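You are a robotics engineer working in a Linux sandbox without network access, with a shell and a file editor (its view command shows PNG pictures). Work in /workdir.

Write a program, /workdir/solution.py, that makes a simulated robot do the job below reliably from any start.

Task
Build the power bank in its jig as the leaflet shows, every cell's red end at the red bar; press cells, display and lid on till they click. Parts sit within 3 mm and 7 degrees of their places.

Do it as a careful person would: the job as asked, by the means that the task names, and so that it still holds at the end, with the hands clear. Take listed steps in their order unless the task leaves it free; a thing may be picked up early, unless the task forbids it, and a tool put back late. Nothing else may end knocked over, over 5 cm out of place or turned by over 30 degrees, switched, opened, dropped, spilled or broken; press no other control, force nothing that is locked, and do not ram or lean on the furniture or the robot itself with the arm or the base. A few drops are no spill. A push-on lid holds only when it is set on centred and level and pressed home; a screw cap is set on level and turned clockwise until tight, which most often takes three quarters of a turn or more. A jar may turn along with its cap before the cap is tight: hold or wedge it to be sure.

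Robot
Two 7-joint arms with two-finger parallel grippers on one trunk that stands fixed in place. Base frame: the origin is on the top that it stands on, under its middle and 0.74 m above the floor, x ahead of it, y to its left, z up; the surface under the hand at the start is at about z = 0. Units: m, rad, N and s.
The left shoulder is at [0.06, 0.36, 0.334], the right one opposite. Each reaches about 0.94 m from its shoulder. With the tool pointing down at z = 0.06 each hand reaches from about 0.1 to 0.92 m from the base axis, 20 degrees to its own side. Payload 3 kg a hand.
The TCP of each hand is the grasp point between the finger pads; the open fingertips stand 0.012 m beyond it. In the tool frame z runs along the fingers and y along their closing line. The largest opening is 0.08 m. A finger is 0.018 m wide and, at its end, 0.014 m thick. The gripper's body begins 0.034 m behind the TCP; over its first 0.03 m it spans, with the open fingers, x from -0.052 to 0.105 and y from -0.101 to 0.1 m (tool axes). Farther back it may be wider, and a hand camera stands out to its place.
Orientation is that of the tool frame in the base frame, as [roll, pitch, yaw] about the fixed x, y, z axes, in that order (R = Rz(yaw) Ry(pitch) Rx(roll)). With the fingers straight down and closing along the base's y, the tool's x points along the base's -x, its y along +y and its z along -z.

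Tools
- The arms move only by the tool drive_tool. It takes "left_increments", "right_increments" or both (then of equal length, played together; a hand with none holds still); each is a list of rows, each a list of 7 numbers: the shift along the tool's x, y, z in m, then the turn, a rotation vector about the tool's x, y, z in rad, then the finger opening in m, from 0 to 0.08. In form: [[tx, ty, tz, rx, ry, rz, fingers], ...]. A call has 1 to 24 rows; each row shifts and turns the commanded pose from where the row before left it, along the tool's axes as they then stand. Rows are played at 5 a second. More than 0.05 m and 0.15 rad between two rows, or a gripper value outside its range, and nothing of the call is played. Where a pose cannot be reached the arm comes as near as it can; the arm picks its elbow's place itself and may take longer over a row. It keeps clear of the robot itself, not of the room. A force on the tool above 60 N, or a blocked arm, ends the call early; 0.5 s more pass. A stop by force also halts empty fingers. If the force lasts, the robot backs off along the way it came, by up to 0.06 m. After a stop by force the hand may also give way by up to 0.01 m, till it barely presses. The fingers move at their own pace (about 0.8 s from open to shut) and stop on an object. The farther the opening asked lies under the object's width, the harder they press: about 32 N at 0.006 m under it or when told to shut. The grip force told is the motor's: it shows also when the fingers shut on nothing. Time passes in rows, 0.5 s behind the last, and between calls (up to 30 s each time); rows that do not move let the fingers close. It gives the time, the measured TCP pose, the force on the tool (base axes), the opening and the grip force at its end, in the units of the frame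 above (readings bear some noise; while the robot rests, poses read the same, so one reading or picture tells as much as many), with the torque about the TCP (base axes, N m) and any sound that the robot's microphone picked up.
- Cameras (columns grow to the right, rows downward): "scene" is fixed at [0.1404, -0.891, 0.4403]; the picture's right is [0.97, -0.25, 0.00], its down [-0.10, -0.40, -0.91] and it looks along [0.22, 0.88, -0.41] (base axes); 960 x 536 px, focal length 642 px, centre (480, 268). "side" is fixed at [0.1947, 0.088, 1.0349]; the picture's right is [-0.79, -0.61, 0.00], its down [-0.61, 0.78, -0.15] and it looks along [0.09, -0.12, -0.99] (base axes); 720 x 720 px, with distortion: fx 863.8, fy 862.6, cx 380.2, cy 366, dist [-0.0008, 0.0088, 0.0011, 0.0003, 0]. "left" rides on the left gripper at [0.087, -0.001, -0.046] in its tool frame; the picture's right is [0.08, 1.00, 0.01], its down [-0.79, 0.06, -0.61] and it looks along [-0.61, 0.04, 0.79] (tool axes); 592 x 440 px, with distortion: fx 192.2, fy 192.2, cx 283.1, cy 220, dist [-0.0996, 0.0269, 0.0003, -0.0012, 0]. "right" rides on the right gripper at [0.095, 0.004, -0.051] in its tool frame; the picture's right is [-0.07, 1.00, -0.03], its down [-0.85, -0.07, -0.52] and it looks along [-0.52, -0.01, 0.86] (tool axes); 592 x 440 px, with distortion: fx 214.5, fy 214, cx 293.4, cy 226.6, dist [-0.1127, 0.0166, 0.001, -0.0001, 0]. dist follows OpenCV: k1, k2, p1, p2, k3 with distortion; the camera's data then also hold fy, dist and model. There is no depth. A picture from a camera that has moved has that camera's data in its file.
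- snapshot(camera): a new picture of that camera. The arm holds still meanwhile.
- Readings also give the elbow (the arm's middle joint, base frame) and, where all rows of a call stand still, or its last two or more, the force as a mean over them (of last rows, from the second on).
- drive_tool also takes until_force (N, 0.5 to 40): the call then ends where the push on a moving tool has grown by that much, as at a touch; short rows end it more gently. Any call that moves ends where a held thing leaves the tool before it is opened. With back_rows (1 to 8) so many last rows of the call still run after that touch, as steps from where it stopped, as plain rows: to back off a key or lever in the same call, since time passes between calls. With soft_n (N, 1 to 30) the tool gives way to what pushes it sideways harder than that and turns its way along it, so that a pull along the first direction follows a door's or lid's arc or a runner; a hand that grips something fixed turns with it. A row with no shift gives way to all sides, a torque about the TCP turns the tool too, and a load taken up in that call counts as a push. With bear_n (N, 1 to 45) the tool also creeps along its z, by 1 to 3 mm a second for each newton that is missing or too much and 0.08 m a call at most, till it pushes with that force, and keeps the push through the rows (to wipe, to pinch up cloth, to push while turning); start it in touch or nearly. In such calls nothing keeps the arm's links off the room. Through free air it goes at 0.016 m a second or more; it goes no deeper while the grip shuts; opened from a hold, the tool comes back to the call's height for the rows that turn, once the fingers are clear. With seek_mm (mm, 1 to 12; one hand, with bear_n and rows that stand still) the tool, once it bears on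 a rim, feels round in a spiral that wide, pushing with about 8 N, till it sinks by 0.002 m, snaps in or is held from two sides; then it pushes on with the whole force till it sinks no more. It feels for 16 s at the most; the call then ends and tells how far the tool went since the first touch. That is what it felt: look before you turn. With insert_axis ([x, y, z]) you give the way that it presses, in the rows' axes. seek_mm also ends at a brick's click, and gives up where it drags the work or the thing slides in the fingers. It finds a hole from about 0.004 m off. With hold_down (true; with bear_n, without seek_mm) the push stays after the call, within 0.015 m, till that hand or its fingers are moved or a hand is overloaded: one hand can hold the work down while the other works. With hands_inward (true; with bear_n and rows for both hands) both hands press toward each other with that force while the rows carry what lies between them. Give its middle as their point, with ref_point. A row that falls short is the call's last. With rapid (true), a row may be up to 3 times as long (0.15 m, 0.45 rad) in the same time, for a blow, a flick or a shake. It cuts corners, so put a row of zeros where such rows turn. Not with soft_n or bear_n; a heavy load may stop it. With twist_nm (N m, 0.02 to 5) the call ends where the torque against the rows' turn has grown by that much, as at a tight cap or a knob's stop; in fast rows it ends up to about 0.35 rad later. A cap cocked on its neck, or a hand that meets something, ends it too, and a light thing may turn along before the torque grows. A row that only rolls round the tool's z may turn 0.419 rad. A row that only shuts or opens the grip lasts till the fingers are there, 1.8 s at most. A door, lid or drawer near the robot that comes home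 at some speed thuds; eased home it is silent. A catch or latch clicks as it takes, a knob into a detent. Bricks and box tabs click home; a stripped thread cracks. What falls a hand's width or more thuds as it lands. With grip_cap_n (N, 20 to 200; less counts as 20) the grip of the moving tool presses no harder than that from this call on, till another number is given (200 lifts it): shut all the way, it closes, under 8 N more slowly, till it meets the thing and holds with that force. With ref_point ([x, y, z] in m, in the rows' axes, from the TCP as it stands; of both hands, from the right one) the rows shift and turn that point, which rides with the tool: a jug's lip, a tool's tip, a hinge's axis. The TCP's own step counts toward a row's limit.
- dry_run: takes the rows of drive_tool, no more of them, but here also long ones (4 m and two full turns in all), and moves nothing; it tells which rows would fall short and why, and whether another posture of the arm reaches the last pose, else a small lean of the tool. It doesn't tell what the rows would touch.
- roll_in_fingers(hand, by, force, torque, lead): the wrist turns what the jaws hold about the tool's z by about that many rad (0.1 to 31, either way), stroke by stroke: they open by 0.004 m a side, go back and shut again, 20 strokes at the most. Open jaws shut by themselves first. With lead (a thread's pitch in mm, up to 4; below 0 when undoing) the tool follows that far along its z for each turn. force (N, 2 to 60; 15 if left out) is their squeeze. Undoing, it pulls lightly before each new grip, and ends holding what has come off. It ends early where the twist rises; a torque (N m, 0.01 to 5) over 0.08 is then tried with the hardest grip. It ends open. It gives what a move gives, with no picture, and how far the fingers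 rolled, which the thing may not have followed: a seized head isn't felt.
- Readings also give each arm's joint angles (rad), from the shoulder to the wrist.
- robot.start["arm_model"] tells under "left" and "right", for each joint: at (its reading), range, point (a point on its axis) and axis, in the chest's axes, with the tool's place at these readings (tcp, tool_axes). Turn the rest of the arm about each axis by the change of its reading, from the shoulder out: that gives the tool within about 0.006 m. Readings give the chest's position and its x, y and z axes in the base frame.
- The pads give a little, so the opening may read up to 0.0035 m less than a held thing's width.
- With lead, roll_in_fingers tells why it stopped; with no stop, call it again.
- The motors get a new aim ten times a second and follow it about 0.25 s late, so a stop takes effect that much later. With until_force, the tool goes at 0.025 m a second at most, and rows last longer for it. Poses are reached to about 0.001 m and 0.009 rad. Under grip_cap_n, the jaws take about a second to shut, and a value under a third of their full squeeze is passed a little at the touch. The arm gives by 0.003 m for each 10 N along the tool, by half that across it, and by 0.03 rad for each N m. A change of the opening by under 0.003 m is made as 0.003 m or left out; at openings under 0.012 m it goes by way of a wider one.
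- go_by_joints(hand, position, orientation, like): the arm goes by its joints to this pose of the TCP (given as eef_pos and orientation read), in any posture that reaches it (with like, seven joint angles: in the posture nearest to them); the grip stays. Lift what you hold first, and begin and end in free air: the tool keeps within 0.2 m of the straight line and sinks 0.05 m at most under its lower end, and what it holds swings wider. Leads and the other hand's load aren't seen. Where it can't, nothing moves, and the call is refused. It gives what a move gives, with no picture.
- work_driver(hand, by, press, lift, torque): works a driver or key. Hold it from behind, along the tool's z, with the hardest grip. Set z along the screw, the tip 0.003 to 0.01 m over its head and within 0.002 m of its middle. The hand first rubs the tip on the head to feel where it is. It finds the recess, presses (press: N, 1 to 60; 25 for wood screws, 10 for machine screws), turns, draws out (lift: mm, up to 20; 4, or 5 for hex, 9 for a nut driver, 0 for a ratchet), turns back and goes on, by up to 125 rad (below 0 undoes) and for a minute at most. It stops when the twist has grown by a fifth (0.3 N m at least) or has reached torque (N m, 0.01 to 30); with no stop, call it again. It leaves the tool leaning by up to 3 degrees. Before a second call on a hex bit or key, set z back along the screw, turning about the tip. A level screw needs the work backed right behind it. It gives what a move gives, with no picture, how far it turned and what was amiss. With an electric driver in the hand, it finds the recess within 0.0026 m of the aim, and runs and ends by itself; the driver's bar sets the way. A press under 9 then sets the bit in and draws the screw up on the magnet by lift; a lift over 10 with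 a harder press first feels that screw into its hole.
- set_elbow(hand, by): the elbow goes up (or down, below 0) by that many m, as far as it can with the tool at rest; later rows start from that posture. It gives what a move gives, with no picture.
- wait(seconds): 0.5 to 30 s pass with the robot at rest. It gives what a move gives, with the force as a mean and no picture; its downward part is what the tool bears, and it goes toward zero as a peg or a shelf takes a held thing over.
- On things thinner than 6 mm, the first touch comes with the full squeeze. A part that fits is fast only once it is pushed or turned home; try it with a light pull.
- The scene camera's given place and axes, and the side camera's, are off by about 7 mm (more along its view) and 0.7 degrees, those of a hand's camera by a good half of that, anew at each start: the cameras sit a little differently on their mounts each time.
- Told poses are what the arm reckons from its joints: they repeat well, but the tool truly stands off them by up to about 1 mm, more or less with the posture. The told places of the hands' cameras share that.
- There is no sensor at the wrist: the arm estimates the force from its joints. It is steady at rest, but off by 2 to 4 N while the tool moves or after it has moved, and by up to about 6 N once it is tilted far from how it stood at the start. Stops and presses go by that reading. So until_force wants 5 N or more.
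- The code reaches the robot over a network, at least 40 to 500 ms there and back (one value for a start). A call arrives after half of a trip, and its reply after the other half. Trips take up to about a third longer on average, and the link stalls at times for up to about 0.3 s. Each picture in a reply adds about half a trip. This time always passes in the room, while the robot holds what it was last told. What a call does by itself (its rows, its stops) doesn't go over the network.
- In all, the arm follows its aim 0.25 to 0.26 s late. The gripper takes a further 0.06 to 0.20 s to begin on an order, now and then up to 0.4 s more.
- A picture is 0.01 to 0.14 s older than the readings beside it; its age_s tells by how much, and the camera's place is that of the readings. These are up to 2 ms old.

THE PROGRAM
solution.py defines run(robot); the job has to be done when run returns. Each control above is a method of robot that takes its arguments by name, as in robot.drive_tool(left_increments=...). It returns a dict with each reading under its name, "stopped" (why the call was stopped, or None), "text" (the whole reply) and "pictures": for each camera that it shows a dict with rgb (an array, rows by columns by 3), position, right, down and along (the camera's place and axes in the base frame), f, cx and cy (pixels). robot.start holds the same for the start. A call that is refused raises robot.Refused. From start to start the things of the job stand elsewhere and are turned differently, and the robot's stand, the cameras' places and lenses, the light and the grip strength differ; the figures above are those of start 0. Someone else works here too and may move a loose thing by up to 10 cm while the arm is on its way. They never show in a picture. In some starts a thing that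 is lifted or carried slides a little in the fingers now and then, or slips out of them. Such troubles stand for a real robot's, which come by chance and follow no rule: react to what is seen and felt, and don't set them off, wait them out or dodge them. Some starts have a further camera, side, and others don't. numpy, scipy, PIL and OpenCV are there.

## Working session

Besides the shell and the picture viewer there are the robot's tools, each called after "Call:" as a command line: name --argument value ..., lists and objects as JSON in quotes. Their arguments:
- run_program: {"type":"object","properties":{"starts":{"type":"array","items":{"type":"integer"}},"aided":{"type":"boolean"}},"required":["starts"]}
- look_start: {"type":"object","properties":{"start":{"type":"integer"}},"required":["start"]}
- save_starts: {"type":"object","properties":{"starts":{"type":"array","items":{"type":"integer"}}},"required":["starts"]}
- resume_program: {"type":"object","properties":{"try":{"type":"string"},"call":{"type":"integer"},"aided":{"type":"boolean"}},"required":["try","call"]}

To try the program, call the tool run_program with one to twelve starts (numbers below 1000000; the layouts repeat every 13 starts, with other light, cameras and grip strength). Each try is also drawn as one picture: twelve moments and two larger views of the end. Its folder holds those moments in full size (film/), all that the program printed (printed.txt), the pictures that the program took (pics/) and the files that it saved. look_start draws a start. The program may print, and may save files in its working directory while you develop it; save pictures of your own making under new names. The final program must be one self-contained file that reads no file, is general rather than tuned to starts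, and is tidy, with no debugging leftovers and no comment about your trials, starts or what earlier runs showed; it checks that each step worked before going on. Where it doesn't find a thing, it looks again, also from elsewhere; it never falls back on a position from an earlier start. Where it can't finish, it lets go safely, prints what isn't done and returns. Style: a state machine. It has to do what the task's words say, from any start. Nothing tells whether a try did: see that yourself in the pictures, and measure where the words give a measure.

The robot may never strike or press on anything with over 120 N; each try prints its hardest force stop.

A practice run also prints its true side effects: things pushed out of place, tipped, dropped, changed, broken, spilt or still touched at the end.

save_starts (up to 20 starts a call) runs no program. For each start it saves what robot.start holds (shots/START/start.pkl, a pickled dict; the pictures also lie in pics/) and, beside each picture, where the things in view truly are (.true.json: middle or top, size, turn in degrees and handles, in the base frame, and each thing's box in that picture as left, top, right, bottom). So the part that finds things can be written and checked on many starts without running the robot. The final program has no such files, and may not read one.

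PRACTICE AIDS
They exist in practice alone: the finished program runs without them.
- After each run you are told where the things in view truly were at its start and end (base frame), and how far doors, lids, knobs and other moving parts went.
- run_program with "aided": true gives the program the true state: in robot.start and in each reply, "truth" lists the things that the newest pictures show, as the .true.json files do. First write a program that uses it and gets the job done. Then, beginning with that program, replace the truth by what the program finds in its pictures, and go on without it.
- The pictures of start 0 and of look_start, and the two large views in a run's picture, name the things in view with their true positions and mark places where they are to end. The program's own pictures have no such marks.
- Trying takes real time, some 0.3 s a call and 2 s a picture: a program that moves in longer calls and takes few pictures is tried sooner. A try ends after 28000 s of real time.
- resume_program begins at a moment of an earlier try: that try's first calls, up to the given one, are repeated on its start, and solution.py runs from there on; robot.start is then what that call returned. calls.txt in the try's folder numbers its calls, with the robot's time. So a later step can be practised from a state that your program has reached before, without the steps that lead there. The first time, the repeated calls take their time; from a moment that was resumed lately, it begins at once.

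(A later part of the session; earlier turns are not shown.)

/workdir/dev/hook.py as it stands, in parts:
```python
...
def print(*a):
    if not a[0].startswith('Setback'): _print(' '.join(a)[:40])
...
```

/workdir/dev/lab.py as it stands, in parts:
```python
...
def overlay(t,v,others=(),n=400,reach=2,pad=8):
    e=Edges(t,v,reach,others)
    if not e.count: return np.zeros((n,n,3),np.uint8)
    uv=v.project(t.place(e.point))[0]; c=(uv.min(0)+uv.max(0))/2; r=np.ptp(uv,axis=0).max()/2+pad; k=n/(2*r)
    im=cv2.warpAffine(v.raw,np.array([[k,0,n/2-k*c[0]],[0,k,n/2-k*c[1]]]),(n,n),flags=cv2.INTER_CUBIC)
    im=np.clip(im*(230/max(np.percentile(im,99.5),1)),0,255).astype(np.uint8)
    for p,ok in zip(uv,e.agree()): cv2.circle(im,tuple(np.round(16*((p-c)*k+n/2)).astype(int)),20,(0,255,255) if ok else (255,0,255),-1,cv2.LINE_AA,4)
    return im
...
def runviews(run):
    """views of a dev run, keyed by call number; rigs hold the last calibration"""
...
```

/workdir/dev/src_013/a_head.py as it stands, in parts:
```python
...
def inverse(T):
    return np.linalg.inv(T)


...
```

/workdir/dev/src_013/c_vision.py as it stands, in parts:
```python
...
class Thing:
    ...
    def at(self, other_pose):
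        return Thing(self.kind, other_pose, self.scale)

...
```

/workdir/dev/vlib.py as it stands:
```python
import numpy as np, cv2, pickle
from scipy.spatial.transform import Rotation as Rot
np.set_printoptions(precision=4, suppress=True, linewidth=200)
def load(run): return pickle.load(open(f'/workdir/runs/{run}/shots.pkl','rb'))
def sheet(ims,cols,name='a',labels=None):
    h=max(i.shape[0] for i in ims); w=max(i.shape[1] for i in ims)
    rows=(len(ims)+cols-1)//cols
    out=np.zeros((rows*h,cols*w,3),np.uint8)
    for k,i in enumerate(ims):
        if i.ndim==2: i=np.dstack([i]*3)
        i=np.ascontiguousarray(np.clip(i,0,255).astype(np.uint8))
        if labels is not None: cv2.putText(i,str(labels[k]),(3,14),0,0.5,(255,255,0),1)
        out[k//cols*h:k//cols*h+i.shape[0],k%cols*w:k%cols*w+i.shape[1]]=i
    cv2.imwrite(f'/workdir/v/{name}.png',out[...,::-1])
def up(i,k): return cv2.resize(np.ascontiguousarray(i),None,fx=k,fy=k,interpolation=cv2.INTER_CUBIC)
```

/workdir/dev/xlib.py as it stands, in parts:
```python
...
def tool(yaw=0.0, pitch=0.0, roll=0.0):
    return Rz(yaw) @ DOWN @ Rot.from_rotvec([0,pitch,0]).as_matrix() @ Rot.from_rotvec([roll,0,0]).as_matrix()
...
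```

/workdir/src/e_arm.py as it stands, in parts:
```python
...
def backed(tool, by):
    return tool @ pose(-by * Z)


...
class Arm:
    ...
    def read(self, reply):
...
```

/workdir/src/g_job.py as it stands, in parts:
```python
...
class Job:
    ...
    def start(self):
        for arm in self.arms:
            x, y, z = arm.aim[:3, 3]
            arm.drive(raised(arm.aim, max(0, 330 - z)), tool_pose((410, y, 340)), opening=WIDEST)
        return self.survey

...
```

```bash
cd /workdir && cat src/d_find.py; cat dev/lab.py; cat dev/sum.py; ls runs | tail -30
```

```text
# ---------------------------------------------------------------------------------- finding things

PLAN_LOW, PLAN_HIGH, GRAIN = np.float32([10, -700]), np.float32([760, 700]), 1.6
SURE = 0.45     # the agreement at which a thing counts as seen


def ramp(value, start, end):
    return np.clip((value - start) / (end - start), 0, 1)


def colour_maps(rgb):
    """How well each pixel passes for each colour, from 0 to 1. TOP is the bench top's colour."""
    hue, strength, light = cv2.split(cv2.cvtColor(np.maximum(rgb, 0).astype(np.float32), cv2.COLOR_RGB2HSV))

    def hued(start, end, soft):
        return ramp(np.abs((hue - (start + end) / 2 + 180) % 360 - 180), (end - start) / 2 + soft, (end - start) / 2)

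    return {WHITE: ramp(strength, 0.32, 0.2) * ramp(light, 65, 100),
            BLACK: ramp(light, 115, 30),
            RED: hued(-15, 26, 8) * ramp(strength, 0.4, 0.55) * ramp(light, 40, 60),
            BLUE: hued(198, 235, 10) * ramp(strength, 0.3, 0.45),
            YELLOW: hued(35, 58, 6) * ramp(strength, 0.45, 0.65),
            WOOD: hued(12, 50, 10) * ramp(strength, 0.15, 0.25) * ramp(strength, 0.6, 0.5),
            TOP: hued(115, 185, 10) * ramp(strength, 0.12, 0.22) * ramp(light, 30, 50)}


class Plan:
    """The bench from straight above, put together from pictures, as a map for each colour."""

    def __init__(self, views, level):
        self.views = views
        x, y = np.meshgrid(*(np.arange(low, high, GRAIN) for low, high in zip(PLAN_LOW, PLAN_HIGH)), indexing="ij")
        self.places = np.dstack([x, y, np.full_like(x, level)])
        total, weight = np.zeros_like(self.places), np.zeros_like(x)
        for view in views:
            reach = 1.6 * (view.eye[2] - level)
            low, high = self.index(view.eye[:2] - reach), self.index(view.eye[:2] + reach)
            part = np.s_[low[0]:high[0] + 1, low[1]:high[1] + 1]
            places = self.places[part]
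            pixels, seen = view.project(places)
            steep = (seen & ~view.covered(places)) * unit(view.eye - places)[..., 2] ** 16
            total[part] += view.colours(pixels) * steep[..., None]
            weight[part] += steep
        self.rgb = total / np.maximum(weight, 1e-30)[..., None]
        self.maps = colour_maps(self.rgb)
        light, blue_share = self.rgb.max(-1), self.rgb[..., 2] / (self.rgb[..., 1] + 1)
        usual = np.median(np.r_[blue_share[self.maps[TOP] > 0.9], np.full(3000, 0.85)])
        self.maps[GREEN] = self.maps[TOP] * ramp(blue_share, usual - 0.03, usual - 0.11)
        around = cv2.morphologyEx(light, cv2.MORPH_CLOSE, np.ones((15, 15)))
        self.maps[BLACK] = ramp(light / (around + 1), 0.85, 0.6) * (weight > 0)

    def index(self, at):
        cell = np.rint((at - PLAN_LOW) / GRAIN).astype(np.int32)
        return tuple(np.clip(cell[..., k], 0, self.places.shape[k] - 1) for k in range(2))

    def matches(self, pattern, scale, yaws, least=0.35):
        """Places and turns, best first, where the maps look like a pattern."""
        colour, _, points = pattern[0]
        size = np.abs(points).max(0)
        stride = 3 if size.max() > 80 else 2 if size.max() > 20 else 1
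        near = cv2.blur(self.maps[colour], (2 * int(size.min() / GRAIN) + 1,) * 2)[::stride, ::stride] > 0.2
        spots = self.places[::stride, ::stride][near]
        scores = np.zeros((len(yaws), len(spots)))
        for (row, yaw), (colour, weight, points) in itertools.product(enumerate(yaws), pattern):
            at = np.float32(spots[:, None, :2]) + np.float32(scale * points @ pose(turn=yaw * Z)[:2, :2].T)
            scores[row] += weight * self.maps[colour][self.index(at)].mean(-1)
        best = scores.max(0)
        while len(best) and best.max() > least:
            i = best.argmax()
            yield spots[i], yaws[scores[:, i].argmax()], best[i]
            best[np.linalg.norm(spots - spots[i], axis=1) < max(10, 0.4 * size.max())] = -1

    def erase(self, corners, colours=range(TOP)):
        outline = cv2.convexHull(np.rint((corners[:, :2] - PLAN_LOW) / GRAIN).astype(np.int32)[:, ::-1].copy())
        for colour in colours:
            cv2.fillConvexPoly(self.maps[colour], outline, 0)


def area(x, y, at=(0, 0)):
    """Points that fill a rectangle of these half sizes."""
    spans = [np.linspace(-half, half, int(np.clip(half / 2 + 1.6, 1, 9))) for half in (x, y)]
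    return np.array(list(itertools.product(*spans))) + at


def border(x, y, beyond=0):
    """Points along the sides of a rectangle of these half sizes, or so far beyond them."""
    return np.array([point for side in (1, -1) for s in np.linspace(-0.9, 0.9, 5)
                     for point in ((side * (x + beyond), s * y), (s * x, side * (y + beyond)))])


def circle(radius):
    turns = np.arange(12) * np.pi / 6
    return radius * np.c_[np.cos(turns), np.sin(turns)]


def patch_of(colour, x, y, inset):
    inner = max(x - inset, 0), max(y - inset, 0)
    return [(colour, 1, border(*inner)), (colour, -1, border(*inner, 2 * inset))]


def turns(stop, step):
    return np.radians(np.arange(0, stop, step))


# What each thing looks like in a plan, as (colour, weight, points), and the turns that are tried.
PATTERNS = {
    "leaflet": ([(WHITE, 0.6, area(195, 0, (0, 7))), (WHITE, -0.6, area(195, 0, (0, -9)))]
                + [(WHITE, weight, area(0, 15, (side * x, 30))) for side in (1, -1)
                   for weight, x in ((0.2, 203), (-0.2, 240))], turns(80, 2) - np.radians(130)),
    "jig": (patch_of(WOOD, *JIG_PLATE[:2], 6)
            + [(BLACK, 0.25, area(4, 1, (x, y))) for x in (-86, 86) for y in (-41.5, 41.5)], turns(180, 3)),
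    "lid": (patch_of(BLUE, *LID[:2], 6) + [(BLUE, -0.4, area(30, 0))], turns(180, 4)),
    "shell": (patch_of(WHITE, *SHELL[:2], 5), turns(180, 4)),
    "board": ([(BLUE, 0.7, area(8, 20, (-9, 2))), (WHITE, 0.3, area(3, 10, (12, -9))), (BLUE, -1, border(25, 31))],
              turns(360, 8)),
    "strap": (patch_of(RED, *STRAP[:2], 4), turns(180, 4)),
    "cell": ([(GREEN, 0.5, area(4, 22, (0, -6))), (RED, 0.5, area(4, 1, (0, 27))), (GREEN, -0.4, border(13, 37))],
             turns(360, 6)),
    "red bar": (patch_of(RED, *BAR[:2], 5), turns(180, 2)),
    "black bar": (patch_of(BLACK, *BAR[:2], 5), turns(180, 2)),
    "port plate": (patch_of(BLACK, *PLATE[:2], 5), turns(180, 4)),
    "display": ([(BLACK, 0.3, area(3, 8)), (WHITE, -0.5, area(3, 8)), (WHITE, 0.7, border(6.6, 12.5)),
                 (WHITE, -0.7, border(6.6, 12.5, 5))], turns(180, 9)),
    "reflector": ([(WHITE, 1, circle(4)), (WHITE, -1, circle(11)), (BLUE, -0.3, circle(11))], turns(1, 1)),
    "button": ([(RED, 1, circle(2.5)), (RED, -1, circle(9)), (WHITE, -0.3, circle(9))], turns(1, 1)),
}
TWO_WAYS = ("jig", "lid", "shell", "red bar", "black bar", "port plate")    # a plan doesn't tell their ends apart
HALF_TURN = pose(turn=np.pi * Z)


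def likeness(thing, views, others=()):
    """From -1 to 1: how well the colours at the thing's marks bear out which way round it is."""
    marks, votes = thing.shape.marks, []
    points = thing.place(marks[:, :3])
    for view in views if len(marks) else ():
        pixels, shows = view.project(points)
        shows &= (dot(marks[:, 3:6], unit(thing.local(view.eye) - marks[:, :3])) > 0.3) & ~view.behind_gripper(points)
        for other in others:
            shows &= other is thing or ~other.hides(points, view.eye, 0.3)
        maps = colour_maps(view.colours(pixels[None]))
        votes += [marks[i, 7] * (2 * maps[marks[i, 6]][0, i] - 1) for i in np.flatnonzero(shows)]
    return sum(votes) / (len(votes) + 1)


def nearest_views(views, at, count=8):
    showing = [view for view in views if view.project(at)[1] and not view.behind_gripper(at[None])[0]]
    return sorted(showing, key=lambda view: np.linalg.norm(view.eye - at))[:count]


def levelled(thing):
    """The thing's pose without a turn that doesn't show or a tilt that is too slight to be real."""
    axes = thing.pose[:3, :3]
    if thing.kind == "cell":
        across = unit(np.cross(axes[:, 1], Z))
        axes = np.c_[across, axes[:, 1], np.cross(across, axes[:, 1])]
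    up = axes[2].copy()
    size, top = thing.shape.high - thing.shape.low, np.abs(up).argmax()
    up[(np.abs(up) * np.hypot(size, size[top]) < 3.6) & (np.arange(3) != top)] = 0
    axes = pose(turn=turn_between(axes @ up, Z))[:3, :3] @ axes
    return pose(thing.middle, Rotation.from_matrix(axes).as_rotvec()) @ pose(-thing.scale * thing.local(thing.middle))


def best_fit(guesses, views, others=(), tilt=0.1):
    """Fits rough guesses of one thing to the pictures. Returns the best one and its agreement."""
    rated = []
    for thing in guesses:
        near = nearest_views(views, thing.middle)
        if near:
            reaches = (8, 5, 3, 1.5, 1.5) if thing.radius > 90 else (3, 2, 1.5, 1.5)
            if thing.radius <= 90:
                slide(thing, near[:6], lattice((6, 4), (6, 4), (6, 3), (0, 0), (0, 0), (0, 0)), others)
            fit(thing, near, stiffness((6, 6, 6), (tilt, tilt, 0.1)), others=others, reaches=reaches)
            share = agreement(thing, near, others)[0]
            rated.append((share + 0.5 * likeness(thing, views, others), share, thing))
    _, share, thing = max(rated, key=lambda entry: entry[0], default=(0, 0, guesses[0]))
    return thing, share


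def sightings(kind, plan, scales, level, others=(), tries=6):
    """The things of a kind that the plan suggests, each with its agreement, best first."""
    pattern, yaws = PATTERNS[kind]
    found = []
    for at, yaw, score in itertools.islice(plan.matches(pattern, np.mean(scales), yaws), tries):
        ways = (np.eye(4), HALF_TURN) if kind in TWO_WAYS else (np.eye(4),)
        guesses = [Thing(kind, pose((*at[:2], level - SHAPES[kind].low[2]), yaw * Z) @ way, scale)
                   for scale in scales for way in ways]
        thing, share = best_fit(guesses, plan.views, others, tilt=0.005 if kind == "jig" else 0.15)
        found.append((share + score, thing, share))
    apart = []
    for _, thing, share in sorted(found, key=lambda entry: -entry[0]):
        if all(np.linalg.norm(thing.middle - other.middle) > 12 for other, _ in apart):
            apart.append((thing, share))
    return apart
import glob, pickle, sys, time, os
from vlib import sheet, up, load
for _f in sorted(glob.glob('/workdir/src/*.py')): exec(compile(open(_f).read(),_f,'exec'))
np.set_printoptions(precision=2, suppress=True, linewidth=200)
def mkviews(S,model):
    rigs={h:Rig(model[h],pose((0,0,334))) for h in ('left','right')}
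    V=[]
    for s in S:
        v=View(s,rigs[s['hand']],s['q'],1000*s['gap']); v.rig.camera=inverse(pose(1000*np.array(s['p']),Rotation.from_euler('xyz',s['rpy']).as_rotvec()))@v.told; v.correct(); v.tag=s['tag']; v.truth=s.get('truth'); V.append(v)
    return V,rigs
def overlay(t,v,others=(),n=400,reach=2,pad=8):
    e=Edges(t,v,reach,others)
    if not e.count: return np.zeros((n,n,3),np.uint8)
    uv=v.project(t.place(e.point))[0]; c=(uv.min(0)+uv.max(0))/2; r=np.ptp(uv,axis=0).max()/2+pad; k=n/(2*r)
    im=cv2.warpAffine(v.raw,np.array([[k,0,n/2-k*c[0]],[0,k,n/2-k*c[1]]]),(n,n),flags=cv2.INTER_CUBIC)
    im=np.clip(im*(230/max(np.percentile(im,99.5),1)),0,255).astype(np.uint8)
    for p,ok in zip(uv,e.agree()): cv2.circle(im,tuple(np.round(16*((p-c)*k+n/2)).astype(int)),20,(0,255,255) if ok else (255,0,255),-1,cv2.LINE_AA,4)
    return im
def show(T): return np.r_[T[:3,3],Rotation.from_matrix(T[:3,:3]).as_euler('xyz',degrees=True)]
def flat(x,y,z,yaw): return pose((x,y,z),(0,0,np.radians(yaw)))
KIND={'power bank shell':'shell','red contact bar':'red bar','black contact bar':'black bar','power bank board':'board','port plate':'port plate','cell strap':'strap','lamp reflector':'reflector','power button':'button','round cell':'cell','charge display':'display','power bank lid':'lid'}
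def truth_things(truth):
    sc=[t for t in truth if t['name'] in('power bank shell','power bank lid')][0]['size'][0]*1000/186.8; out=[]
    for t in truth:
        if t['name'] in KIND:
            th=Thing(KIND[t['name']],flat(*(1000*np.array(t['centre'])),t['yaw']),sc); th.pose[:3,3]-=th.middle-th.pose[:3,3]; th.tilt=t['tilt']; out.append(th)
    return out
def surveyed(run):
    S=load(run); V,rigs=mkviews(S,S[0]['arm_model'])
    for r in rigs.values(): balance_colours(r,V)
    f=f'/workdir/runs/{run}/cal.pkl'
    if not os.path.exists(f):
        P=calibrate_by_landmarks(V,list(rigs.values())); pickle.dump((P,[r.error for r in rigs.values()]),open(f,'wb'))
    P,E=pickle.load(open(f,'rb'))
    for r,e in zip(rigs.values(),E): r.error=e
    for v in V: v.correct()
    return V,rigs,P,truth_things(max((v.truth for v in V),key=lambda tr:sum(t['name'] in KIND for t in tr)))
LAY=[0,1,2,3,5,6,7,8,9,10,11,12]
def runviews(run):
    """views of a dev run, keyed by call number; rigs hold the last calibration"""
    d=glob.glob(f'/workdir/runs/{run}*')[0]; R=pickle.load(open(d+'/rigs.pkl','rb')); rigs={h:Rig(*R[h]) for h in R}; S=[]
    with open(d+'/views.pkl','rb') as f:
        while True:
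            try: S.append(pickle.load(f))
            except Exception: break
    for s in S: r=rigs[s['hand']]; r.error,r.camera,r.balance=s['rig']
    class L(dict):
        def __missing__(self,n):
            s=self.S[n]; p=dict(s['pic']); p['rgb']=cv2.imdecode(p['png'],1); v=self[n]=View(p,rigs[s['hand']],s['q'],s['gap']); v.s=s; v.n=n
            v.things=[Thing(*t) for t in s['things']]; v.part=s['part'] and next((t for t in v.things if t.kind==s['part'][0] and np.allclose(t.pose,s['part'][1])),Thing(*s['part']))
            return v
    V=L(); V.S={s['n']:s for s in S}
    return V,rigs
class FakeRobot:
    def __init__(s,k): s.start=pickle.load(open(f'/workdir/shots/{k}/start.pkl','rb'))
def offline_bench(k):
    arms=[Arm(FakeRobot(k),n) for n in('right','left')]; b=Bench(arms); f=f'/workdir/runs/005_start{k}/bench.pkl'
    if not os.path.exists(f):
        V,rigs,P,T=surveyed(f'005_start{k}'); plan=Plan(V,6); b.find_fixtures(plan); b.find_jig(plan); calibrate_by_edges([b.jig],V,list(rigs.values())); b.measure(); b.find_parts(plan)
        t=lambda t:(t.kind,t.pose,t.scale); pickle.dump((t(b.jig),[t(x) for x in b.fixtures],[t(x) for x in b.loose]),open(f,'wb'))
    j,F,L=pickle.load(open(f,'rb')); b.jig=Thing(*j); b.measure(); b.fixtures=[Thing(*x) for x in F]; b.loose=[Thing(*x) for x in L]
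    for x in b.loose: x.pose=levelled(x)
    return b,arms
def crop(v,p,mm,n=420,pts=()):
    p=np.array(p,float); c=v.project(p)[0]; r=v.focus[0]*mm/np.linalg.norm(v.eye-p); kk=n/(2*r)
    im=cv2.warpAffine(v.raw,np.array([[kk,0,n/2-kk*c[0]],[0,kk,n/2-kk*c[1]]]),(n,n),flags=cv2.INTER_CUBIC)
    im=np.clip(im*(240/max(1,np.percentile(im,99))),0,255).astype(np.uint8)
    for q in pts: cv2.circle(im,tuple(np.round((v.project(q)[0]-c)*kk+n/2).astype(int)),1,(255,0,0),-1)
    return im
import sys,glob,re,collections
for d in sorted(glob.glob(f'/workdir/runs/{sys.argv[1]}*'),key=lambda d:int(d.split('start')[-1])):
    try: L=open(d+'/log.txt').read().split('\n')
    except Exception: continue
    step='survey'; ev=collections.OrderedDict(); 
    for l in L:
        if l.startswith('== step'): step=' '.join(l.split()[2:4])
        m=re.match(r'  !! (\w+) \[(\d+)\] (.*)',l)
        k=None
        if m: k=m[1]+':'+('SLIP' if 'left the tool' in l else m[3].replace('the ','')[:38])
        elif 'bring hold' in l: k='bring'
        elif 'make_room ->' in l: k='room'
        elif 'search ->' in l: k='search'
        elif 'Traceback' in l: k='CRASH'
        if k: ev.setdefault(step,collections.Counter())[k]+=1
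    print(d.split('/')[-1],re.search(r"missing (\[.*?\])",'\n'.join(L))[1] if any('missing' in l for l in L) else '',[l for l in L if l][-1][:32])
    for s,c in ev.items():
        if dict(c)!={'bring':1}: print('    ',s,'|',', '.join(k+(f' x{n}' if n>1 else '') for k,n in c.items()))
005_start8
005_start9
007_start4
008_start4
009_start4
010_start4
011_start4
012_start0
012_start4
012_start5
013_start0
013_start11
013_start12
013_start4
013_start5
013_start8
014_start6
015_start6
016_start6
017_start13
017_start14
017_start15
017_start16
017_start17
017_start18
017_start19
017_start20
017_start21
017_start22
017_start23
```

```bash
cd /workdir && python dev/sum.py 017; cp -r src dev/src_017; python - <<'E'
import pickle,numpy as np
np.set_printoptions(precision=4,suppress=True,linewidth=200)
s=pickle.load(open('/workdir/shots/0/start.pkl','rb'))
for h in ('left','right'):
    m=s['arm_model'][h]
    for k,v in m.items(): print(h,k,np.array(v).tolist())
print([k for k in s])
E
```

```text
017_start13 [] END left 7 calls 1386 t 2396 {'d
     0 shell | room, bring:right hand has no clear way x2, bring x2
     9 cell | bring x105, insert:cell doesn't go in x21
017_start14 ['cell'] END left 12 calls 435 t 818 {'dr
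     4 port | bring:SLIP, search x4, approach:port plate isn't where it was x3, room x2, bring x2, bring:right hand has no clear way x4, make_room:no hand gets at port plate x2
017_start15 [] END left 6 calls 626 t 1228 {'dr
     7 cell | approach:left hand has no clear way, bring
     10 cell | room, bring, next_step:left hand has no clear way x11
017_start16 [] END left 7 calls 1675 t 2388 {'d
     8 cell | approach:left hand has no clear way x2, bring
     9 cell | bring x74, insert:cell doesn't go in x14, press:cell doesn't click home, check:cell isn't where it was, search x2, room, bring:SLIP
017_start17 [] END left 4 calls 774 t 1476 {'dr
     10 cell | room, bring x2
     12 display | bring, press:display doesn't click home, check:display sits askew, make_room:no hand gets at display x9
017_start18 ['port plate'] END left 7 calls 1319 t 2278 {'d
     4 port | search, bring
     9 cell | bring x89, insert:cell doesn't go in x17, bring:SLIP, check:cell isn't where it was, search
017_start19 [] END left 2 calls 1130 t 1884 {'d
     10 cell | approach:right hand has no clear way, bring
     12 display | room, bring x2
     14 button | make_room:no hand gets at button x11
017_start20 [] END left 7 calls 1508 t 2207 {'d
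     9 cell | bring x105, insert:cell doesn't go in x21
017_start21 ['display'] END left 6 calls 607 t 2288 {'dr
     2 black | approach:black bar isn't where it was, search, bring
     5 cell | approach:cell isn't where it was, search, bring
     6 cell | approach:cell isn't where it was, search, bring
     7 cell | approach:left hand has no clear way, bring
     9 cell | approach:cell isn't where it was, search, bring
     10 cell | make_room:no hand gets at cell x11
017_start22 [] END left 7 calls 1520 t 2578 {'d
     9 cell | bring x105, insert:cell doesn't go in x21
017_start23 [] END left 0 calls 880 t 1520 {'dr
     10 cell | room, bring x2
left at [0.31486, 0.23579, 0.10088, 1.92475, -0.02845, 0.98262, 0.429]
left range [[-2.86234, 2.86234], [-1.72788, 1.72788], [-2.86234, 2.86234], [0.10472, 3.03687], [-2.86234, 2.86234], [-0.57596, 3.12414], [-3.64774, 2.07694]]
left point [[0.06, 0.36, 0.0], [0.06, 0.36, 0.0], [0.1302, 0.3371, 0.3073], [0.2035, 0.3045, 0.2881], [0.5367, 0.1549, 0.1436], [0.5367, 0.1549, 0.1436], [0.6167, 0.1184, 0.0366]]
left axis [[0.0, 0.0, -1.0], [0.3096, 0.9509, 0.0], [-0.2221, 0.0723, -0.9723], [0.4011, 0.9157, -0.0235], [-0.7567, 0.3457, 0.555], [0.4156, 0.9095, 0.0002], [0.0, -0.0002, 1.0]]
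left slides [False, False, False, False, False, False, False]
left tcp [0.6167, 0.1184, -0.0634]
left tool_axes [[-1.0, -0.0004, 0.0], [-0.0004, 1.0, 0.0002], [0.0, 0.0002, -1.0]]
right at [0.0295, -0.37751, 0.07837, 2.66442, 0.03683, 0.85364, 0.07522]
right range [[-2.86234, 2.86234], [-1.72788, 1.72788], [-2.86234, 2.86234], [0.10472, 3.03687], [-2.86234, 2.86234], [-0.57596, 3.12414], [-3.64774, 2.07694]]
right point [[0.06, -0.36, 0.0], [0.06, -0.36, 0.0], [-0.0565, -0.3634, 0.2938], [0.0198, -0.3547, 0.3241], [0.3622, -0.3251, 0.134], [0.3622, -0.3251, 0.134], [0.4499, -0.3183, 0.027]]
right axis [[0.0, 0.0, 1.0], [-0.0294, 0.9996, 0.0], [-0.3685, -0.0108, 0.9296], [-0.1021, 0.9944, -0.0289], [0.7517, 0.0581, -0.657], [-0.0781, 0.9969, -0.0011], [0.0004, -0.0011, -1.0]]
right slides [False, False, False, False, False, False, False]
right tcp [0.45, -0.3184, -0.073]
right tool_axes [[-1.0, -0.003, -0.0004], [-0.003, 1.0, -0.0011], [0.0004, -0.0011, -1.0]]
['stopped', 'text', 'clock', 'left_eef_pos', 'left_orientation', 'left_wrist_force', 'left_wrist_torque', 'left_finger_gap', 'left_gripper_force', 'left_joint angles', 'left_elbow', 'right_eef_pos', 'right_orientation', 'right_wrist_force', 'right_wrist_torque', 'right_finger_gap', 'right_gripper_force', 'right_joint angles', 'right_elbow', 'chest position', 'chest axes', 'pictures', 'arm_model']
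```

```bash
cd /workdir && grep -n -B14 -A3 "no clear way" runs/017_start15/log.txt | cut -c1-260 | head -90
```

```text
89-    [334] feel [ 0.35 -0.44 -0.02] z 35.33 F [-0.1  1.2  2.8] gap 60.60
90-    [340] feel [-0.03 -0.13  9.88] z 41.53 F [ 0.4  0.4 -1.1] gap 22.20
91-    [341] feel [ 0.14 -0.2   1.6 ] z 40.63 F [0.8 1.  2.4] gap 22.20
92-    [342] feel [ 0.03 -0.8   1.6 ] z 38.13 F [1.  0.7 3.5] gap 22.20
93-    [343] heard: snap
94-    [343] feel [ 0.33 -1.2   2.11] z 36.13 F [-1.3  0.9  8. ] gap 22.20
95-    [344] feel [ 0.53 -1.31  4.51] z 36.03 F [-0.9  0.4 12.4] gap 22.20
96-    base [348, 351] [0.08 0.04 0.01] 0.94 [0.19 0.2  0.24] 0.66
97-    verdict True [1.19 0.21] felt True share 0.48
98-== step 7 cell call 351 t 757
99-    [352] dry left hand would fall short: row 3 (row 3: joint 4 at its end (1 is at the shoulder); short by 0.029 m and 0.0 rad; another posture of the arm reaches the last pose)
100-    sight [356, 359] [ 0.12  0.16  0.21  0.    0.   -0.02] [0.8 0.8] foot 0.25
101-    [360] dry left hand would fall short: row 2, 3 (row 2: the arm would meet the robot's body; short by 0.016 m and 0.244 rad; another posture of the arm reaches the last pose)
102-    [361] dry left hand would fall short: row 3 (row 3: the arm would meet the robot's body; short by 0.021 m and 0.07 rad; another posture of the arm reaches the last pose)
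103:  !! approach [361] the left hand has no clear way
104-  recover -> next_step
105-== step 7 cell call 362 t 796
106-    sight [366, 369] [-0.05 -0.19  0.45  0.    0.   -0.01] [0.85 0.77] foot 0.69
--
215-    [537] dry right hand would fall short: row 2, 3, 4, 5 (row 2: the arm would meet the robot's body; short by 0.006 m and 0.0 rad; another posture of the arm reaches the last pose)
216-    [538] dry right hand would fall short: row 3, 4, 5, 6 (row 3: the arm would meet the robot's body; short by 0.006 m and 0.0 rad; another posture of the arm reaches the last pose)
217-    [539] dry right hand would fall short: row 3, 4, 5, 6, 7, 8 (row 3: the arm would meet the robot's body; short by 0.082 m and 0.0 rad; another posture of the arm reaches the last pose)
218-  make_room -> approach
219-    sight [572, 575] [ 0.04 -0.12  0.02 -0.    0.   -0.18] [0.87 0.93] foot 0.22
220-    sight [572, 575, 578] [ 0.03 -0.07  0.01  0.    0.    0.08] [0.88 0.92 0.86] foot 0.23
221-    home 1 [-0.17 -0.24 -0.35 -3.67  1.29  3.44]
222-  approach left grip 18 at 0 cost 9.8 drop 0.0 [167. 230.  15.] [ 0.52  0.33 -1.  ] [ 0.61 -0.08 -1.7 ]
223-    [580] feel [ 0.51  0.11 -0.25] z 14.66 F [-0.7  2.1 -0.9] gap 21.90
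224-  grasp gap-width -1.18 hold [ -7.24  -0.   -16.88 -35.39   0.    90.  ]
225-  bring hold change [ 0.12 -0.06 -0.    0.   -0.   -0.23]
226-    [588] feel [ 0.47 -0.48  2.29] z 14.84 F [0.5 2.3 0.8] gap 16.20
227-  lay_aside -> next_step
228-== step 10 cell call 590 t 1141
229:  !! next_step [592] the left hand has no clear way
230-  recover -> next_step
231-== step 10 cell call 593 t 1149
232:  !! next_step [595] the left hand has no clear way
233-  recover -> next_step
234-== step 10 cell call 596 t 1157
235:  !! next_step [598] the left hand has no clear way
236-  recover -> next_step
237-== step 10 cell call 599 t 1165
238:  !! next_step [601] the left hand has no clear way
239-  recover -> next_step
240-== step 10 cell call 602 t 1172
241:  !! next_step [604] the left hand has no clear way
242-    [605] left hand out of reach, approached as far as the arm can: row 4 (row 4: joint 2, 4 at its end (1 is at the shoulder); short by 0.003 m and 0.017 rad)
243-  recover -> next_step
244-== step 10 cell call 605 t 1181
245:  !! next_step [607] the left hand has no clear way
246-  recover -> next_step
247-== step 10 cell call 608 t 1189
248:  !! next_step [610] the left hand has no clear way
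249-    [611] left hand out of reach, approached as far as the arm can: row 3 (row 3: joint 2, 4 at its end (1 is at the shoulder); short by 0.005 m and 0.0 rad)
250-  recover -> next_step
251-== step 10 cell call 611 t 1196
252:  !! next_step [613] the left hand has no clear way
253-  recover -> next_step
254-== step 10 cell call 614 t 1204
255:  !! next_step [616] the left hand has no clear way
256-  recover -> next_step
257-== step 10 cell call 617 t 1210
258:  !! next_step [619] the left hand has no clear way
259-  recover -> next_step
260-== step 10 cell call 620 t 1218
261:  !! next_step [622] the left hand has no clear way
262-  give_up -> finish
263-  finish -> None
264-END left 6 calls 626 t 1228 {'drive_tool': 419, 'dry_run': 154, 'snapshot': 88, 'go_by_joints': 5, 'bad': 60}
```

```bash
cd /workdir && cat runs/017_start*/log.txt | grep " dry " | sed -e 's/.*dry//' -e 's/[0-9]\+\.[0-9]\+/N/g' -e 's/row [0-9]*/row R/g' -e 's/rows* [0-9, to]*:/rows:/' | cut -c1-170 | sort | uniq -c | sort -rn | head -30; cat dev/p1.py
```

```text
     43  left hand would fall short: row R, 4, 5, 6, 7, 8 (row R: the arm would meet the robot's body; short by N m and N rad; another posture of the arm reaches the last pose)
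     36  right hand would fall short: row R, 4, 5, 6 (row R: the arm would meet the robot's body; short by N m and N rad; another posture of the arm reaches the last pose)
     28  left hand would fall short: row R, 3, 4, 5, 6, 7 (row R: the arm would meet the robot's body; short by N m and N rad; another posture of the arm reaches the last pose)
     24  left hand would fall short: row R, 4, 5, 6, 7, 8 (row R: joint 4 at its end (1 is at the shoulder); short by N m and N rad; another posture of the arm reaches the last p
     20  right hand would fall short: row R, 3, 4, 5 (row R: the arm would meet the robot's body; short by N m and N rad; another posture of the arm reaches the last pose)
     19  right hand would fall short: row R, 4, 5, 6, 7 (row R: the arm would meet the robot's body; short by N m and N rad; another posture of the arm reaches the last pose)
     18  left hand would fall short: row R, 4, 5, 6, 7, 8, 9 (row R: the arm would meet the robot's body; short by N m and N rad; another posture of the arm reaches the last pose
     18  left hand would fall short: row R, 4, 5, 6, 7 (row R: the arm would meet the robot's body; short by N m and N rad; another posture of the arm reaches the last pose)
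     17  right hand would fall short: row R, 5, 6, 7, 8 (row R: the arm would meet the robot's body; short by N m and N rad; another posture of the arm reaches the last pose)
     17  right hand would fall short: row R, 5, 6, 7 (row R: the arm would meet the robot's body; short by N m and N rad; another posture of the arm reaches the last pose)
     14  left hand would fall short: row R, 4, 5, 6, 7, 9 (row R: joint 4, 7 at its end (1 is at the shoulder); short by N m and N rad; another posture of the arm reaches the las
     13  left hand would fall short: row R, 4, 5, 6, 7, 8 (row R: joint 2, 4 at its end (1 is at the shoulder); short by N m and N rad; another posture of the arm reaches the las
     12  left hand would fall short: row R, 5, 6, 7, 8 (row R: the arm would meet the robot's body; short by N m and N rad; another posture of the arm reaches the last pose)
     11  left hand would fall short: row R (row R: joint 4 at its end (1 is at the shoulder); short by N m and N rad; another posture of the arm reaches the last pose)
     10  right hand would fall short: row R, 4, 5, 6, 7, 8 (row R: the arm would meet the robot's body; short by N m and N rad; another posture of the arm reaches the last pose)
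     10  left hand would fall short: row R, 4, 5, 6, 7, 8, 9 (row R: joint 2, 4 at its end (1 is at the shoulder); short by N m and N rad; another posture of the arm reaches the 
     10  left hand would fall short: row R, 4, 5, 6, 7 (row R: joint 4 at its end (1 is at the shoulder); short by N m and N rad; another posture of the arm reaches the last pose
      9  right hand would fall short: row R (row R: joint 4 at its end (1 is at the shoulder); short by N m and N rad; another posture of the arm reaches the last pose)
      8  right hand would fall short: row R, 4, 5, 6, 7 (row R: the arm would meet the other arm; short by N m and N rad; another posture of the arm reaches the last pose)
      7  right hand would fall short: row R, 5, 6, 7, 8, 9 (row R: the arm would meet the robot's body; short by N m and N rad; another posture of the arm reaches the last pose)
      7  left hand would fall short: row R, 4, 5, 6, 7 (row R: joint 2, 4 at its end (1 is at the shoulder); short by N m and N rad; another posture of the arm reaches the last p
      6  right hand would fall short: row R, 4 (row R: the arm would meet the robot's body; short by N m and N rad; no clear posture reaches the last pose from here; it does with
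      6  right hand would fall short: row R, 3, 4, 5, 6, 7 (row R: the arm would meet the robot's body; short by N m and N rad; another posture of the arm reaches the last pose)
      6  left hand would fall short: row R, 4, 5, 6, 7 (row R: joint 4, 7 at its end (1 is at the shoulder); short by N m and N rad; another posture of the arm reaches the last p
      5  right hand would fall short: row R, 4 (row R: the arm would meet the other arm; short by N m and N rad; no clear posture reaches the last pose from here; it does with th
      5  right hand would fall short: row R, 3, 4, 5, 6, 7, 8, 9 (row R: the arm would meet the robot's body; short by N m and N rad; another posture of the arm reaches the last 
      5  right hand would fall short: row R, 2, 3, 4 (row R: the arm would meet the other arm; short by N m and N rad; no clear posture reaches the last pose from here; it does w
      5  left hand would fall short: row R, 3, 4, 5, 6, 7, 8, 9 (row R: joint 2, 4 at its end (1 is at the shoulder); short by N m and N rad; another posture of the arm reaches t
      4  right hand would fall short: row R, 6, 7 (row R: joint 4 at its end (1 is at the shoulder); short by N m and N rad; another posture of the arm reaches the last pose)
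      4  right hand would fall short: row R, 5, 6 (row R: joint 4 at its end (1 is at the shoulder); short by N m and N rad; another posture of the arm reaches the last pose)
def run(robot):
    global _LOG
    _LOG=open('log.txt','w')
    job=Job(robot); job.start(); R,L=job.arms; job.bench.level=-9
    out=[]
    for arm,other in((R,L),(L,R)):
        other.drive(tool_pose((370,460*other.side,380),-other.side*np.pi/2))
        if other is R: other.drive(tool_pose((300,-700,480),0),tool_pose((60,-800,480),-0.8))
        arm.drive(tool_pose((340,200*arm.side,200),0))
        for name,at in(('button',(158,-399,-2)),('display',(130,-55,-3)),('near',(78,-160,6))):
            if arm is L and name=='near': continue
            for pitch in(0,.25,.4,.55,.7,.85,1,1.15):
                if pitch<.3 and (name!='button' or arm is R): continue
                row=''
                for yaw in turns(210,15)-np.radians(105):
                    T=backed(tool_pose(at,yaw,pitch),TIP)
                    poses=arm.between(arm.aim,[raised(backed(T,100),50),backed(T,60),T],900,2.0); r=robot.dry_run(**arm.rows(poses[:24])[0])
                    bad=[v for k,v in r.items() if 'fall short' in k]; out.append((arm.name,name,pitch,yaw,bad))
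                    t=str(bad); row+=' '+('ok' if not bad else ('B' if 'body' in t else 'O' if 'other arm' in t else 'J')+('p' if 'another posture' in t else '-'))+('s' if arm.strain(T)>1 else ' ')+('c' if job.bench.clearance(carry(T,hand_points(20)))<0.8 else ' ')
                log(arm.name[0],f'{name:8s}{pitch:5.2f}',row)
    pickle.dump(out,open('dry.pkl','wb'))
_STATE='x'
```

```bash
cd /workdir/dev && cat > t12.py <<'E'
exec(open('lab.py').read())
def fold(tool,sh):
    r=(backed(tool,207)[:3,3]-sh)@tool[:3,:3]
    return np.hypot(np.hypot(*r[:2])-88,r[2])
for k in (13,15,16,19,21):
    V,rigs=runviews(f'017_start{k}')
    print('start',k); last=None
    for n,s in V.S.items():
        p=s['pic']; told=np.eye(4); told[:3,:3]=np.c_[p['right'],p['down'],p['along']]; told[:3,3]=1000*np.array(p['position']); tool=told@inverse(s['rig'][1])
        sh=np.array([60,360 if s['hand']=='left' else -360,334.])
        q=np.array(s['q']); f=fold(tool,sh)
        tw=np.abs(q[[0,2]]).max()>1.5
        if f<225 or (tw and not last): print('  ',n,s['hand'][0],s['state'][:8],tool[:3,3].round(),f'fold {f:.0f}',q.round(1))
        last=tw
E
python t12.py | head -120
```

```text
start 13
   103 r survey [293. -16.  70.] fold 333 [-1.1 -0.4  2.2  2.6  0.9  0.4  0.3]
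   145 r bring [ 138. -107.   41.] fold 196 [-0.6 -0.3  2.2  2.9  1.5  0.2 -1.4]
   399 l approach [245. 140.  41.] fold 217 [ 1.8  0.2 -0.6  2.9  1.2  0.1 -1.5]
   403 l grasp [245. 141.  26.] fold 223 [ 1.7  0.3 -0.5  2.8  1.4  0.2 -1.7]
start 15
   372 l approach [221. 137.  33.] fold 221 [ 0.6  0.2  0.4  2.9  1.2  0.2 -2.8]
   406 l approach [278. 351.  63.] fold 192 [ 2.1  0.7 -1.3  3.   1.   0.6 -1.4]
   409 l approach [321. 386.  32.] fold 198 [ 1.3  0.5 -1.   2.9  1.6  0.4 -3.1]
   413 l grasp [321. 385.  19.] fold 205 [ 1.3  0.5 -0.9  2.9  1.7  0.4 -3.2]
   417 l bring [331.  50.  60.] fold 331 [ 2.1  0.6 -1.1  2.6  1.2  0.6 -1.6]
   454 l approach [244. 212.  33.] fold 212 [ 1.4  0.1 -0.7  3.  -0.5  0.3 -0. ]
   458 l grasp [243. 217.  19.] fold 214 [ 1.4  0.2 -0.6  3.  -0.5  0.2 -0.1]
   479 l check [390. -32.  63.] fold 492 [ 1.5  0.6 -0.6  2.1  0.1  0.8 -0.7]
   575 l approach [128. 151.  62.] fold 222 [ 2.2 -0.1 -1.   3.   0.1  0.6  0.1]
   586 l bring [296. 357.  27.] fold 202 [ 2.4  1.4 -0.9  2.9  1.6  1.  -1.9]
start 16
   218 r approach [ 343. -129.   59.] fold 339 [-1.2 -0.5  2.1  2.6  0.2  0.6 -0.9]
   258 r approach [ 288. -204.   37.] fold 208 [ 1.6  0.3 -0.6  2.9  1.4  0.1 -2. ]
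   263 r grasp [ 287. -205.   25.] fold 213 [ 1.5  0.3 -0.6  2.9  1.5  0.2 -2.2]
   550 l approach [182.  84.  59.] fold 279 [ 1.8  0.1 -0.5  2.8 -0.4  0.5 -0.4]
   555 l approach [265. 384.  60.] fold 186 [ 1.6  0.4 -1.6  3.   1.2  0.8 -0.1]
   1667 l search [250. 291. 115.] fold 177 [-0.4 -1.5  1.7  3.   1.3  1.5 -1.5]
   1670 l search [175. 216. 115.] fold 180 [ 0.  -1.5  1.6  3.   1.2  1.7 -1.1]
start 19
   83 l survey [305.  16.  64.] fold 341 [ 1.5  0.3 -0.5  2.6  0.5  0.3  0.5]
   103 r survey [305.  16.  64.] fold 365 [-1.  -0.6  2.1  2.5  1.1  0.6  0.4]
   370 l approach [197. 116.  28.] fold 215 [ 2.   0.3 -0.6  2.9  1.5  0.2 -1. ]
   375 l grasp [197. 115.  13.] fold 224 [ 1.9  0.4 -0.5  2.8  1.6  0.2 -1.1]
   411 l approach [316. 281.  32.] fold 203 [ 1.7  0.4 -0.9  2.9  1.6  0.3 -1. ]
   415 l grasp [316. 281.  18.] fold 210 [ 1.6  0.5 -0.9  2.9  1.7  0.4 -1.1]
   455 l approach [292. 330.  29.] fold 217 [ 0.3  0.1 -0.1  3.   0.8  0.4 -0.3]
   459 l grasp [289. 328.  16.] fold 219 [ 0.3  0.2 -0.   2.9  0.9  0.3 -0.4]
   463 l bring [297. -45.  56.] fold 388 [ 2.1  0.6 -0.9  2.4  1.   0.6 -1.4]
   555 r approach [ 274. -245.   24.] fold 186 [ 2.   0.5 -1.   2.9  1.8  0.4 -2.2]
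   559 r grasp [ 273. -245.   13.] fold 192 [ 1.9  0.6 -0.9  2.9  1.8  0.4 -2.2]
start 21
   103 r survey [326. -18.  69.] fold 351 [-0.9 -0.7  2.   2.5  1.2  0.7  0.2]
```

```bash
cd /workdir && grep -n -A42 "== step 12 display" runs/017_start17/log.txt | cut -c1-220 | head -48; echo; grep -h "TRUTH off" -B3 runs/017_start{13,14,15,17,19,21,23}/log.txt | grep -v "feel\|home" | cut -c1-160 | head -60
```

```text
255:== step 12 display call 714 t 1214
256-    sight [722, 726] [ 0.2   0.09 -0.68  0.    0.    0.02] [0.97 0.97] foot -0.27
257-    sight [722, 726, 729] [-0.02 -0.06  0.33  0.   -0.    0.04] [0.97 0.97 0.97] foot 0.06
258-    home 1 [-0.49  0.4  -0.51 -2.15 -2.46 -3.88]
259-  approach left grip 26 at 0 cost 1.6 drop 1.8 [ 144. -160.    9.] [ 0.    0.   -1.46] [-0.    0.   -1.58]
260-    [731] feel [ 0.41  0.3  -0.04] z 9.25 F [-0.5 -0.4 -1.7] gap 33.60
261-  grasp gap-width -1.04 hold [   0.1    -0.    -19.35    0.     -0.21 -180.  ]
262-  bring hold change [-2.53 -0.   -0.   -0.    0.    0.06]
263-    home 1 [-0.04 -0.13 -0.65  0.52 -6.22  1.05]
264-    [739] feel [-0.04 -0.03  0.74] z 31.17 F [-0.7 -0.7 -1.5] gap 26.20
265-    [745] feel [ 0.29 -0.93  7.38] z 35.27 F [ 0.  -1.4 -0.7] gap 0.00
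266-    [746] feel [ 0.43 -0.88  2.3 ] z 35.07 F [ 1.  -1.2  3.3] gap 0.00
267-    [747] feel [ 0.53 -1.28  4.7 ] z 34.97 F [ 0.  -0.9 10.1] gap 0.00
268-    [748] feel [ 0.83 -1.68  6.9 ] z 34.67 F [-0.9  0.4 16.8] gap 0.00
269-    [749] feel [ 0.83 -2.08  9.3 ] z 34.57 F [-4.3 -1.6 19.7] gap 0.00
270-    [750] feel [ 1.03 -2.98 11.4 ] z 34.17 F [-4.4 -1.  27.3] gap 0.00
271-    [751] feel [ 1.13 -3.78 13.9 ] z 34.17 F [-2.5  0.4 34.2] gap 0.00
272-    [752] feel [ 1.54 -5.38 15.8 ] z 33.57 F [-4.6 -1.1 39.1] gap 0.00
273-    [753] feel [ 1.84 -6.08 18.  ] z 33.27 F [-3.6 -2.3 42.1] gap 0.00
274-    [754] feel [ 2.03 -6.48 20.3 ] z 33.07 F [-5.6 -2.8 47. ] gap 0.00
275-    [755] feel [ 2.03 -6.98 22.9 ] z 33.17 F [-5.4 -0.2 55.5] gap 0.00
276-  !! press [756] the display doesn't click home
277-  recover -> next_step
278:== step 12 display call 757 t 1277
279-    base [760, 763] [-0.35  0.15  0.1 ] 0.73 [-0.7   0.73  0.14] 0.71
280-    sight [760, 763] [ 3.04  0.39 -1.47 -0.   -0.    2.  ] [0.84 0.81] foot 21.02
281-    verdict False [3.57 1.53] felt False share 0.84
282-  !! check [763] the display sits askew
283-  recover -> next_step
284:== step 12 display call 764 t 1282
285-  !! make_room [764] no hand gets at the display
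286-  recover -> next_step
287:== step 12 display call 765 t 1306
288-  !! make_room [765] no hand gets at the display
289-  recover -> next_step
290:== step 12 display call 766 t 1327
291-  !! make_room [766] no hand gets at the display
292-  recover -> next_step
293:== step 12 display call 767 t 1351
294-  !! make_room [767] no hand gets at the display
295-  recover -> next_step
296:== step 12 display call 768 t 1373
297-  !! make_room [768] no hand gets at the display
298-  recover -> next_step
299:== step 12 display call 769 t 1392
300-  !! make_room [769] no hand gets at the display
301-  recover -> next_step
302:== step 12 display call 770 t 1413

  approach left grip 2 at -36 cost 11.9 drop 0.0 [524. 162.  23.] [-0.04 -0.42 -1.66] [ 0.   -0.   -1.65]
  grasp gap-width -1.24 hold [ 37.36  -0.   -26.67  -0.     0.27   0.  ]
    [173] TRUTH off [-0.94  0.14 -2.32] tilt 1
--
  approach left grip 2 at 0 cost 4.4 drop 0.0 [493. 123.  24.] [-0.01 -0.12 -1.67] [-0.   -0.   -1.65]
  grasp gap-width -1.14 hold [ -0.5   -0.   -24.8   -0.    -0.08   0.  ]
    [223] TRUTH off [ 0.16  0.25 -1.07] tilt 2
--
  approach left grip 65 at 0 cost 1.3 drop 7.1 [461. 269.  19.] [0.   0.   0.83] [-0.    0.   -1.66]
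  grasp gap-width -1.01 hold [  0.3    0.   -14.32   0.     0.    -0.  ]
    [497] TRUTH off [0.12 0.29 5.  ] tilt 102
--
  approach right grip 14 at 0 cost 3.9 drop 0.0 [ 300. -365.   25.] [0.14 0.32 2.72] [ 0.35 -0.03  1.48]
  grasp gap-width -0.44 hold [ -9.74   0.   -28.64   0.   -20.35 180.  ]
    [856] TRUTH off [ 0.35  0.02 -1.1 ] tilt 2
```

```bash
cd /workdir/dev && cat > t13.py <<'E'
exec(open('lab.py').read())
V,rigs=runviews('017_start17')
ns=[n for n in V.S if 729<=n<=765]; print(ns)
ims=[]
for n in ns:
    v=V[n]; s=v.s
    t=v.part.at(v.tool@s['hold']) if s['hold'] is not None else v.part
    tr=[x for x in s['truth'] or [] if x['name']=='charge display']
    print(n,s['state'],t.middle,tr and (np.array(tr[0]['centre'])*1000,tr[0]['tilt']))
    ims.append(overlay(t,v,pad=25))
sheet(ims)
E
python t13.py; sed -n 1,40p vlib.py | grep -n "def sheet" -A8
```

```text
[729, 733, 737, 760, 763]
729 approach [ 143.99 -160.13   -5.16] (array([ 144., -160.,   -5.]), 0)
733 grasp [ 144.04 -160.14   -4.83] (array([ 144., -160.,   -5.]), 0)
737 bring [310.   -48.7   32.56] (array([310., -48.,  33.]), 0)
760 check [309.72 -48.41  14.6 ] (array([310., -43.,  16.]), 14)
763 check [309.72 -48.41  14.6 ] (array([310., -43.,  16.]), 14)
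5:def sheet(ims,cols,name='a',labels=None):
6-    h=max(i.shape[0] for i in ims); w=max(i.shape[1] for i in ims)
7-    rows=(len(ims)+cols-1)//cols
8-    out=np.zeros((rows*h,cols*w,3),np.uint8)
9-    for k,i in enumerate(ims):
10-        if i.ndim==2: i=np.dstack([i]*3)
11-        i=np.ascontiguousarray(np.clip(i,0,255).astype(np.uint8))
12-        if labels is not None: cv2.putText(i,str(labels[k]),(3,14),0,0.5,(255,255,0),1)
13-        out[k//cols*h:k//cols*h+i.shape[0],k%cols*w:k%cols*w+i.shape[1]]=iTraceback (most recent call last):
  File "/workdir/dev/t13.py", line 11, in <module>
    sheet(ims)
    ~~~~~^^^^^
TypeError: sheet() missing 1 required positional argument: 'cols'
```

View /workdir/v/a.png

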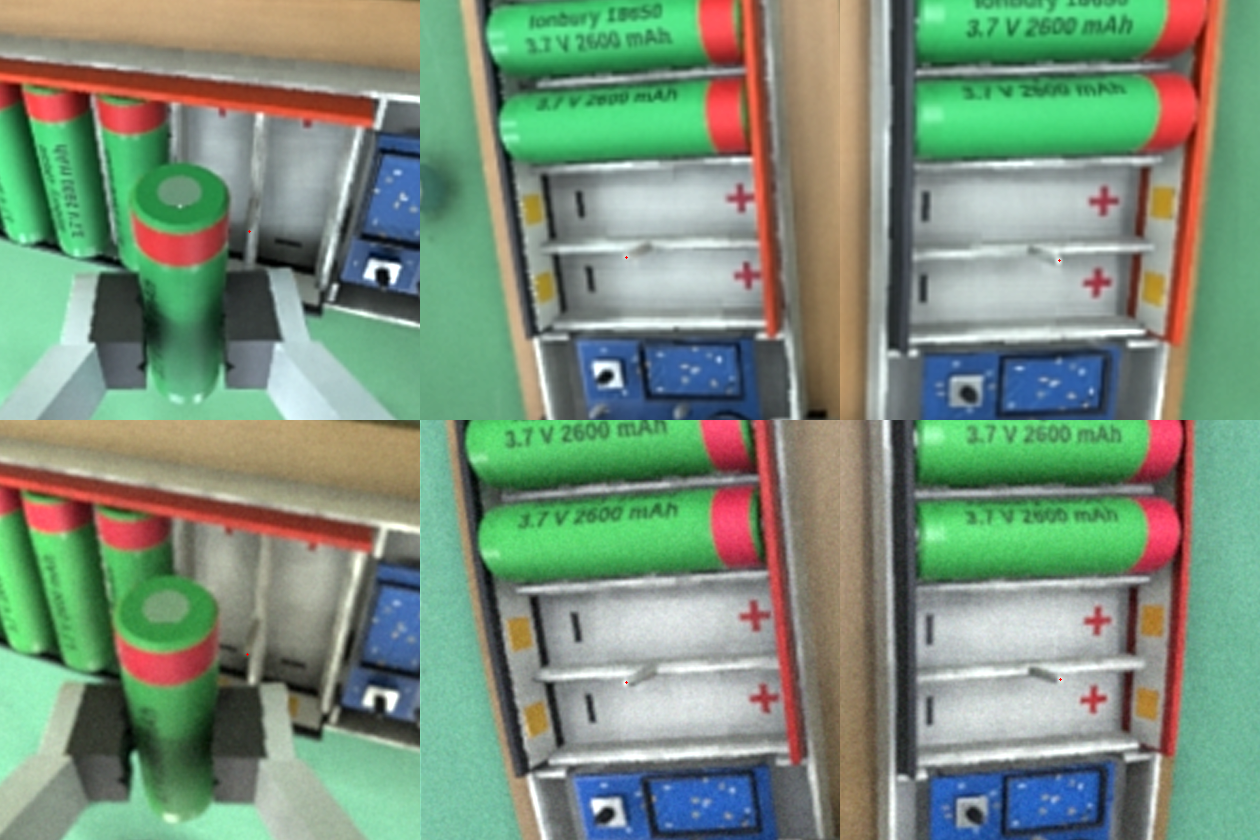

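```bash
cd /workdir/dev && sed -i 's/^sheet(ims)/sheet(ims[:4],4)/' t13.py && python t13.py >/dev/null
```

```text
(no output)
```

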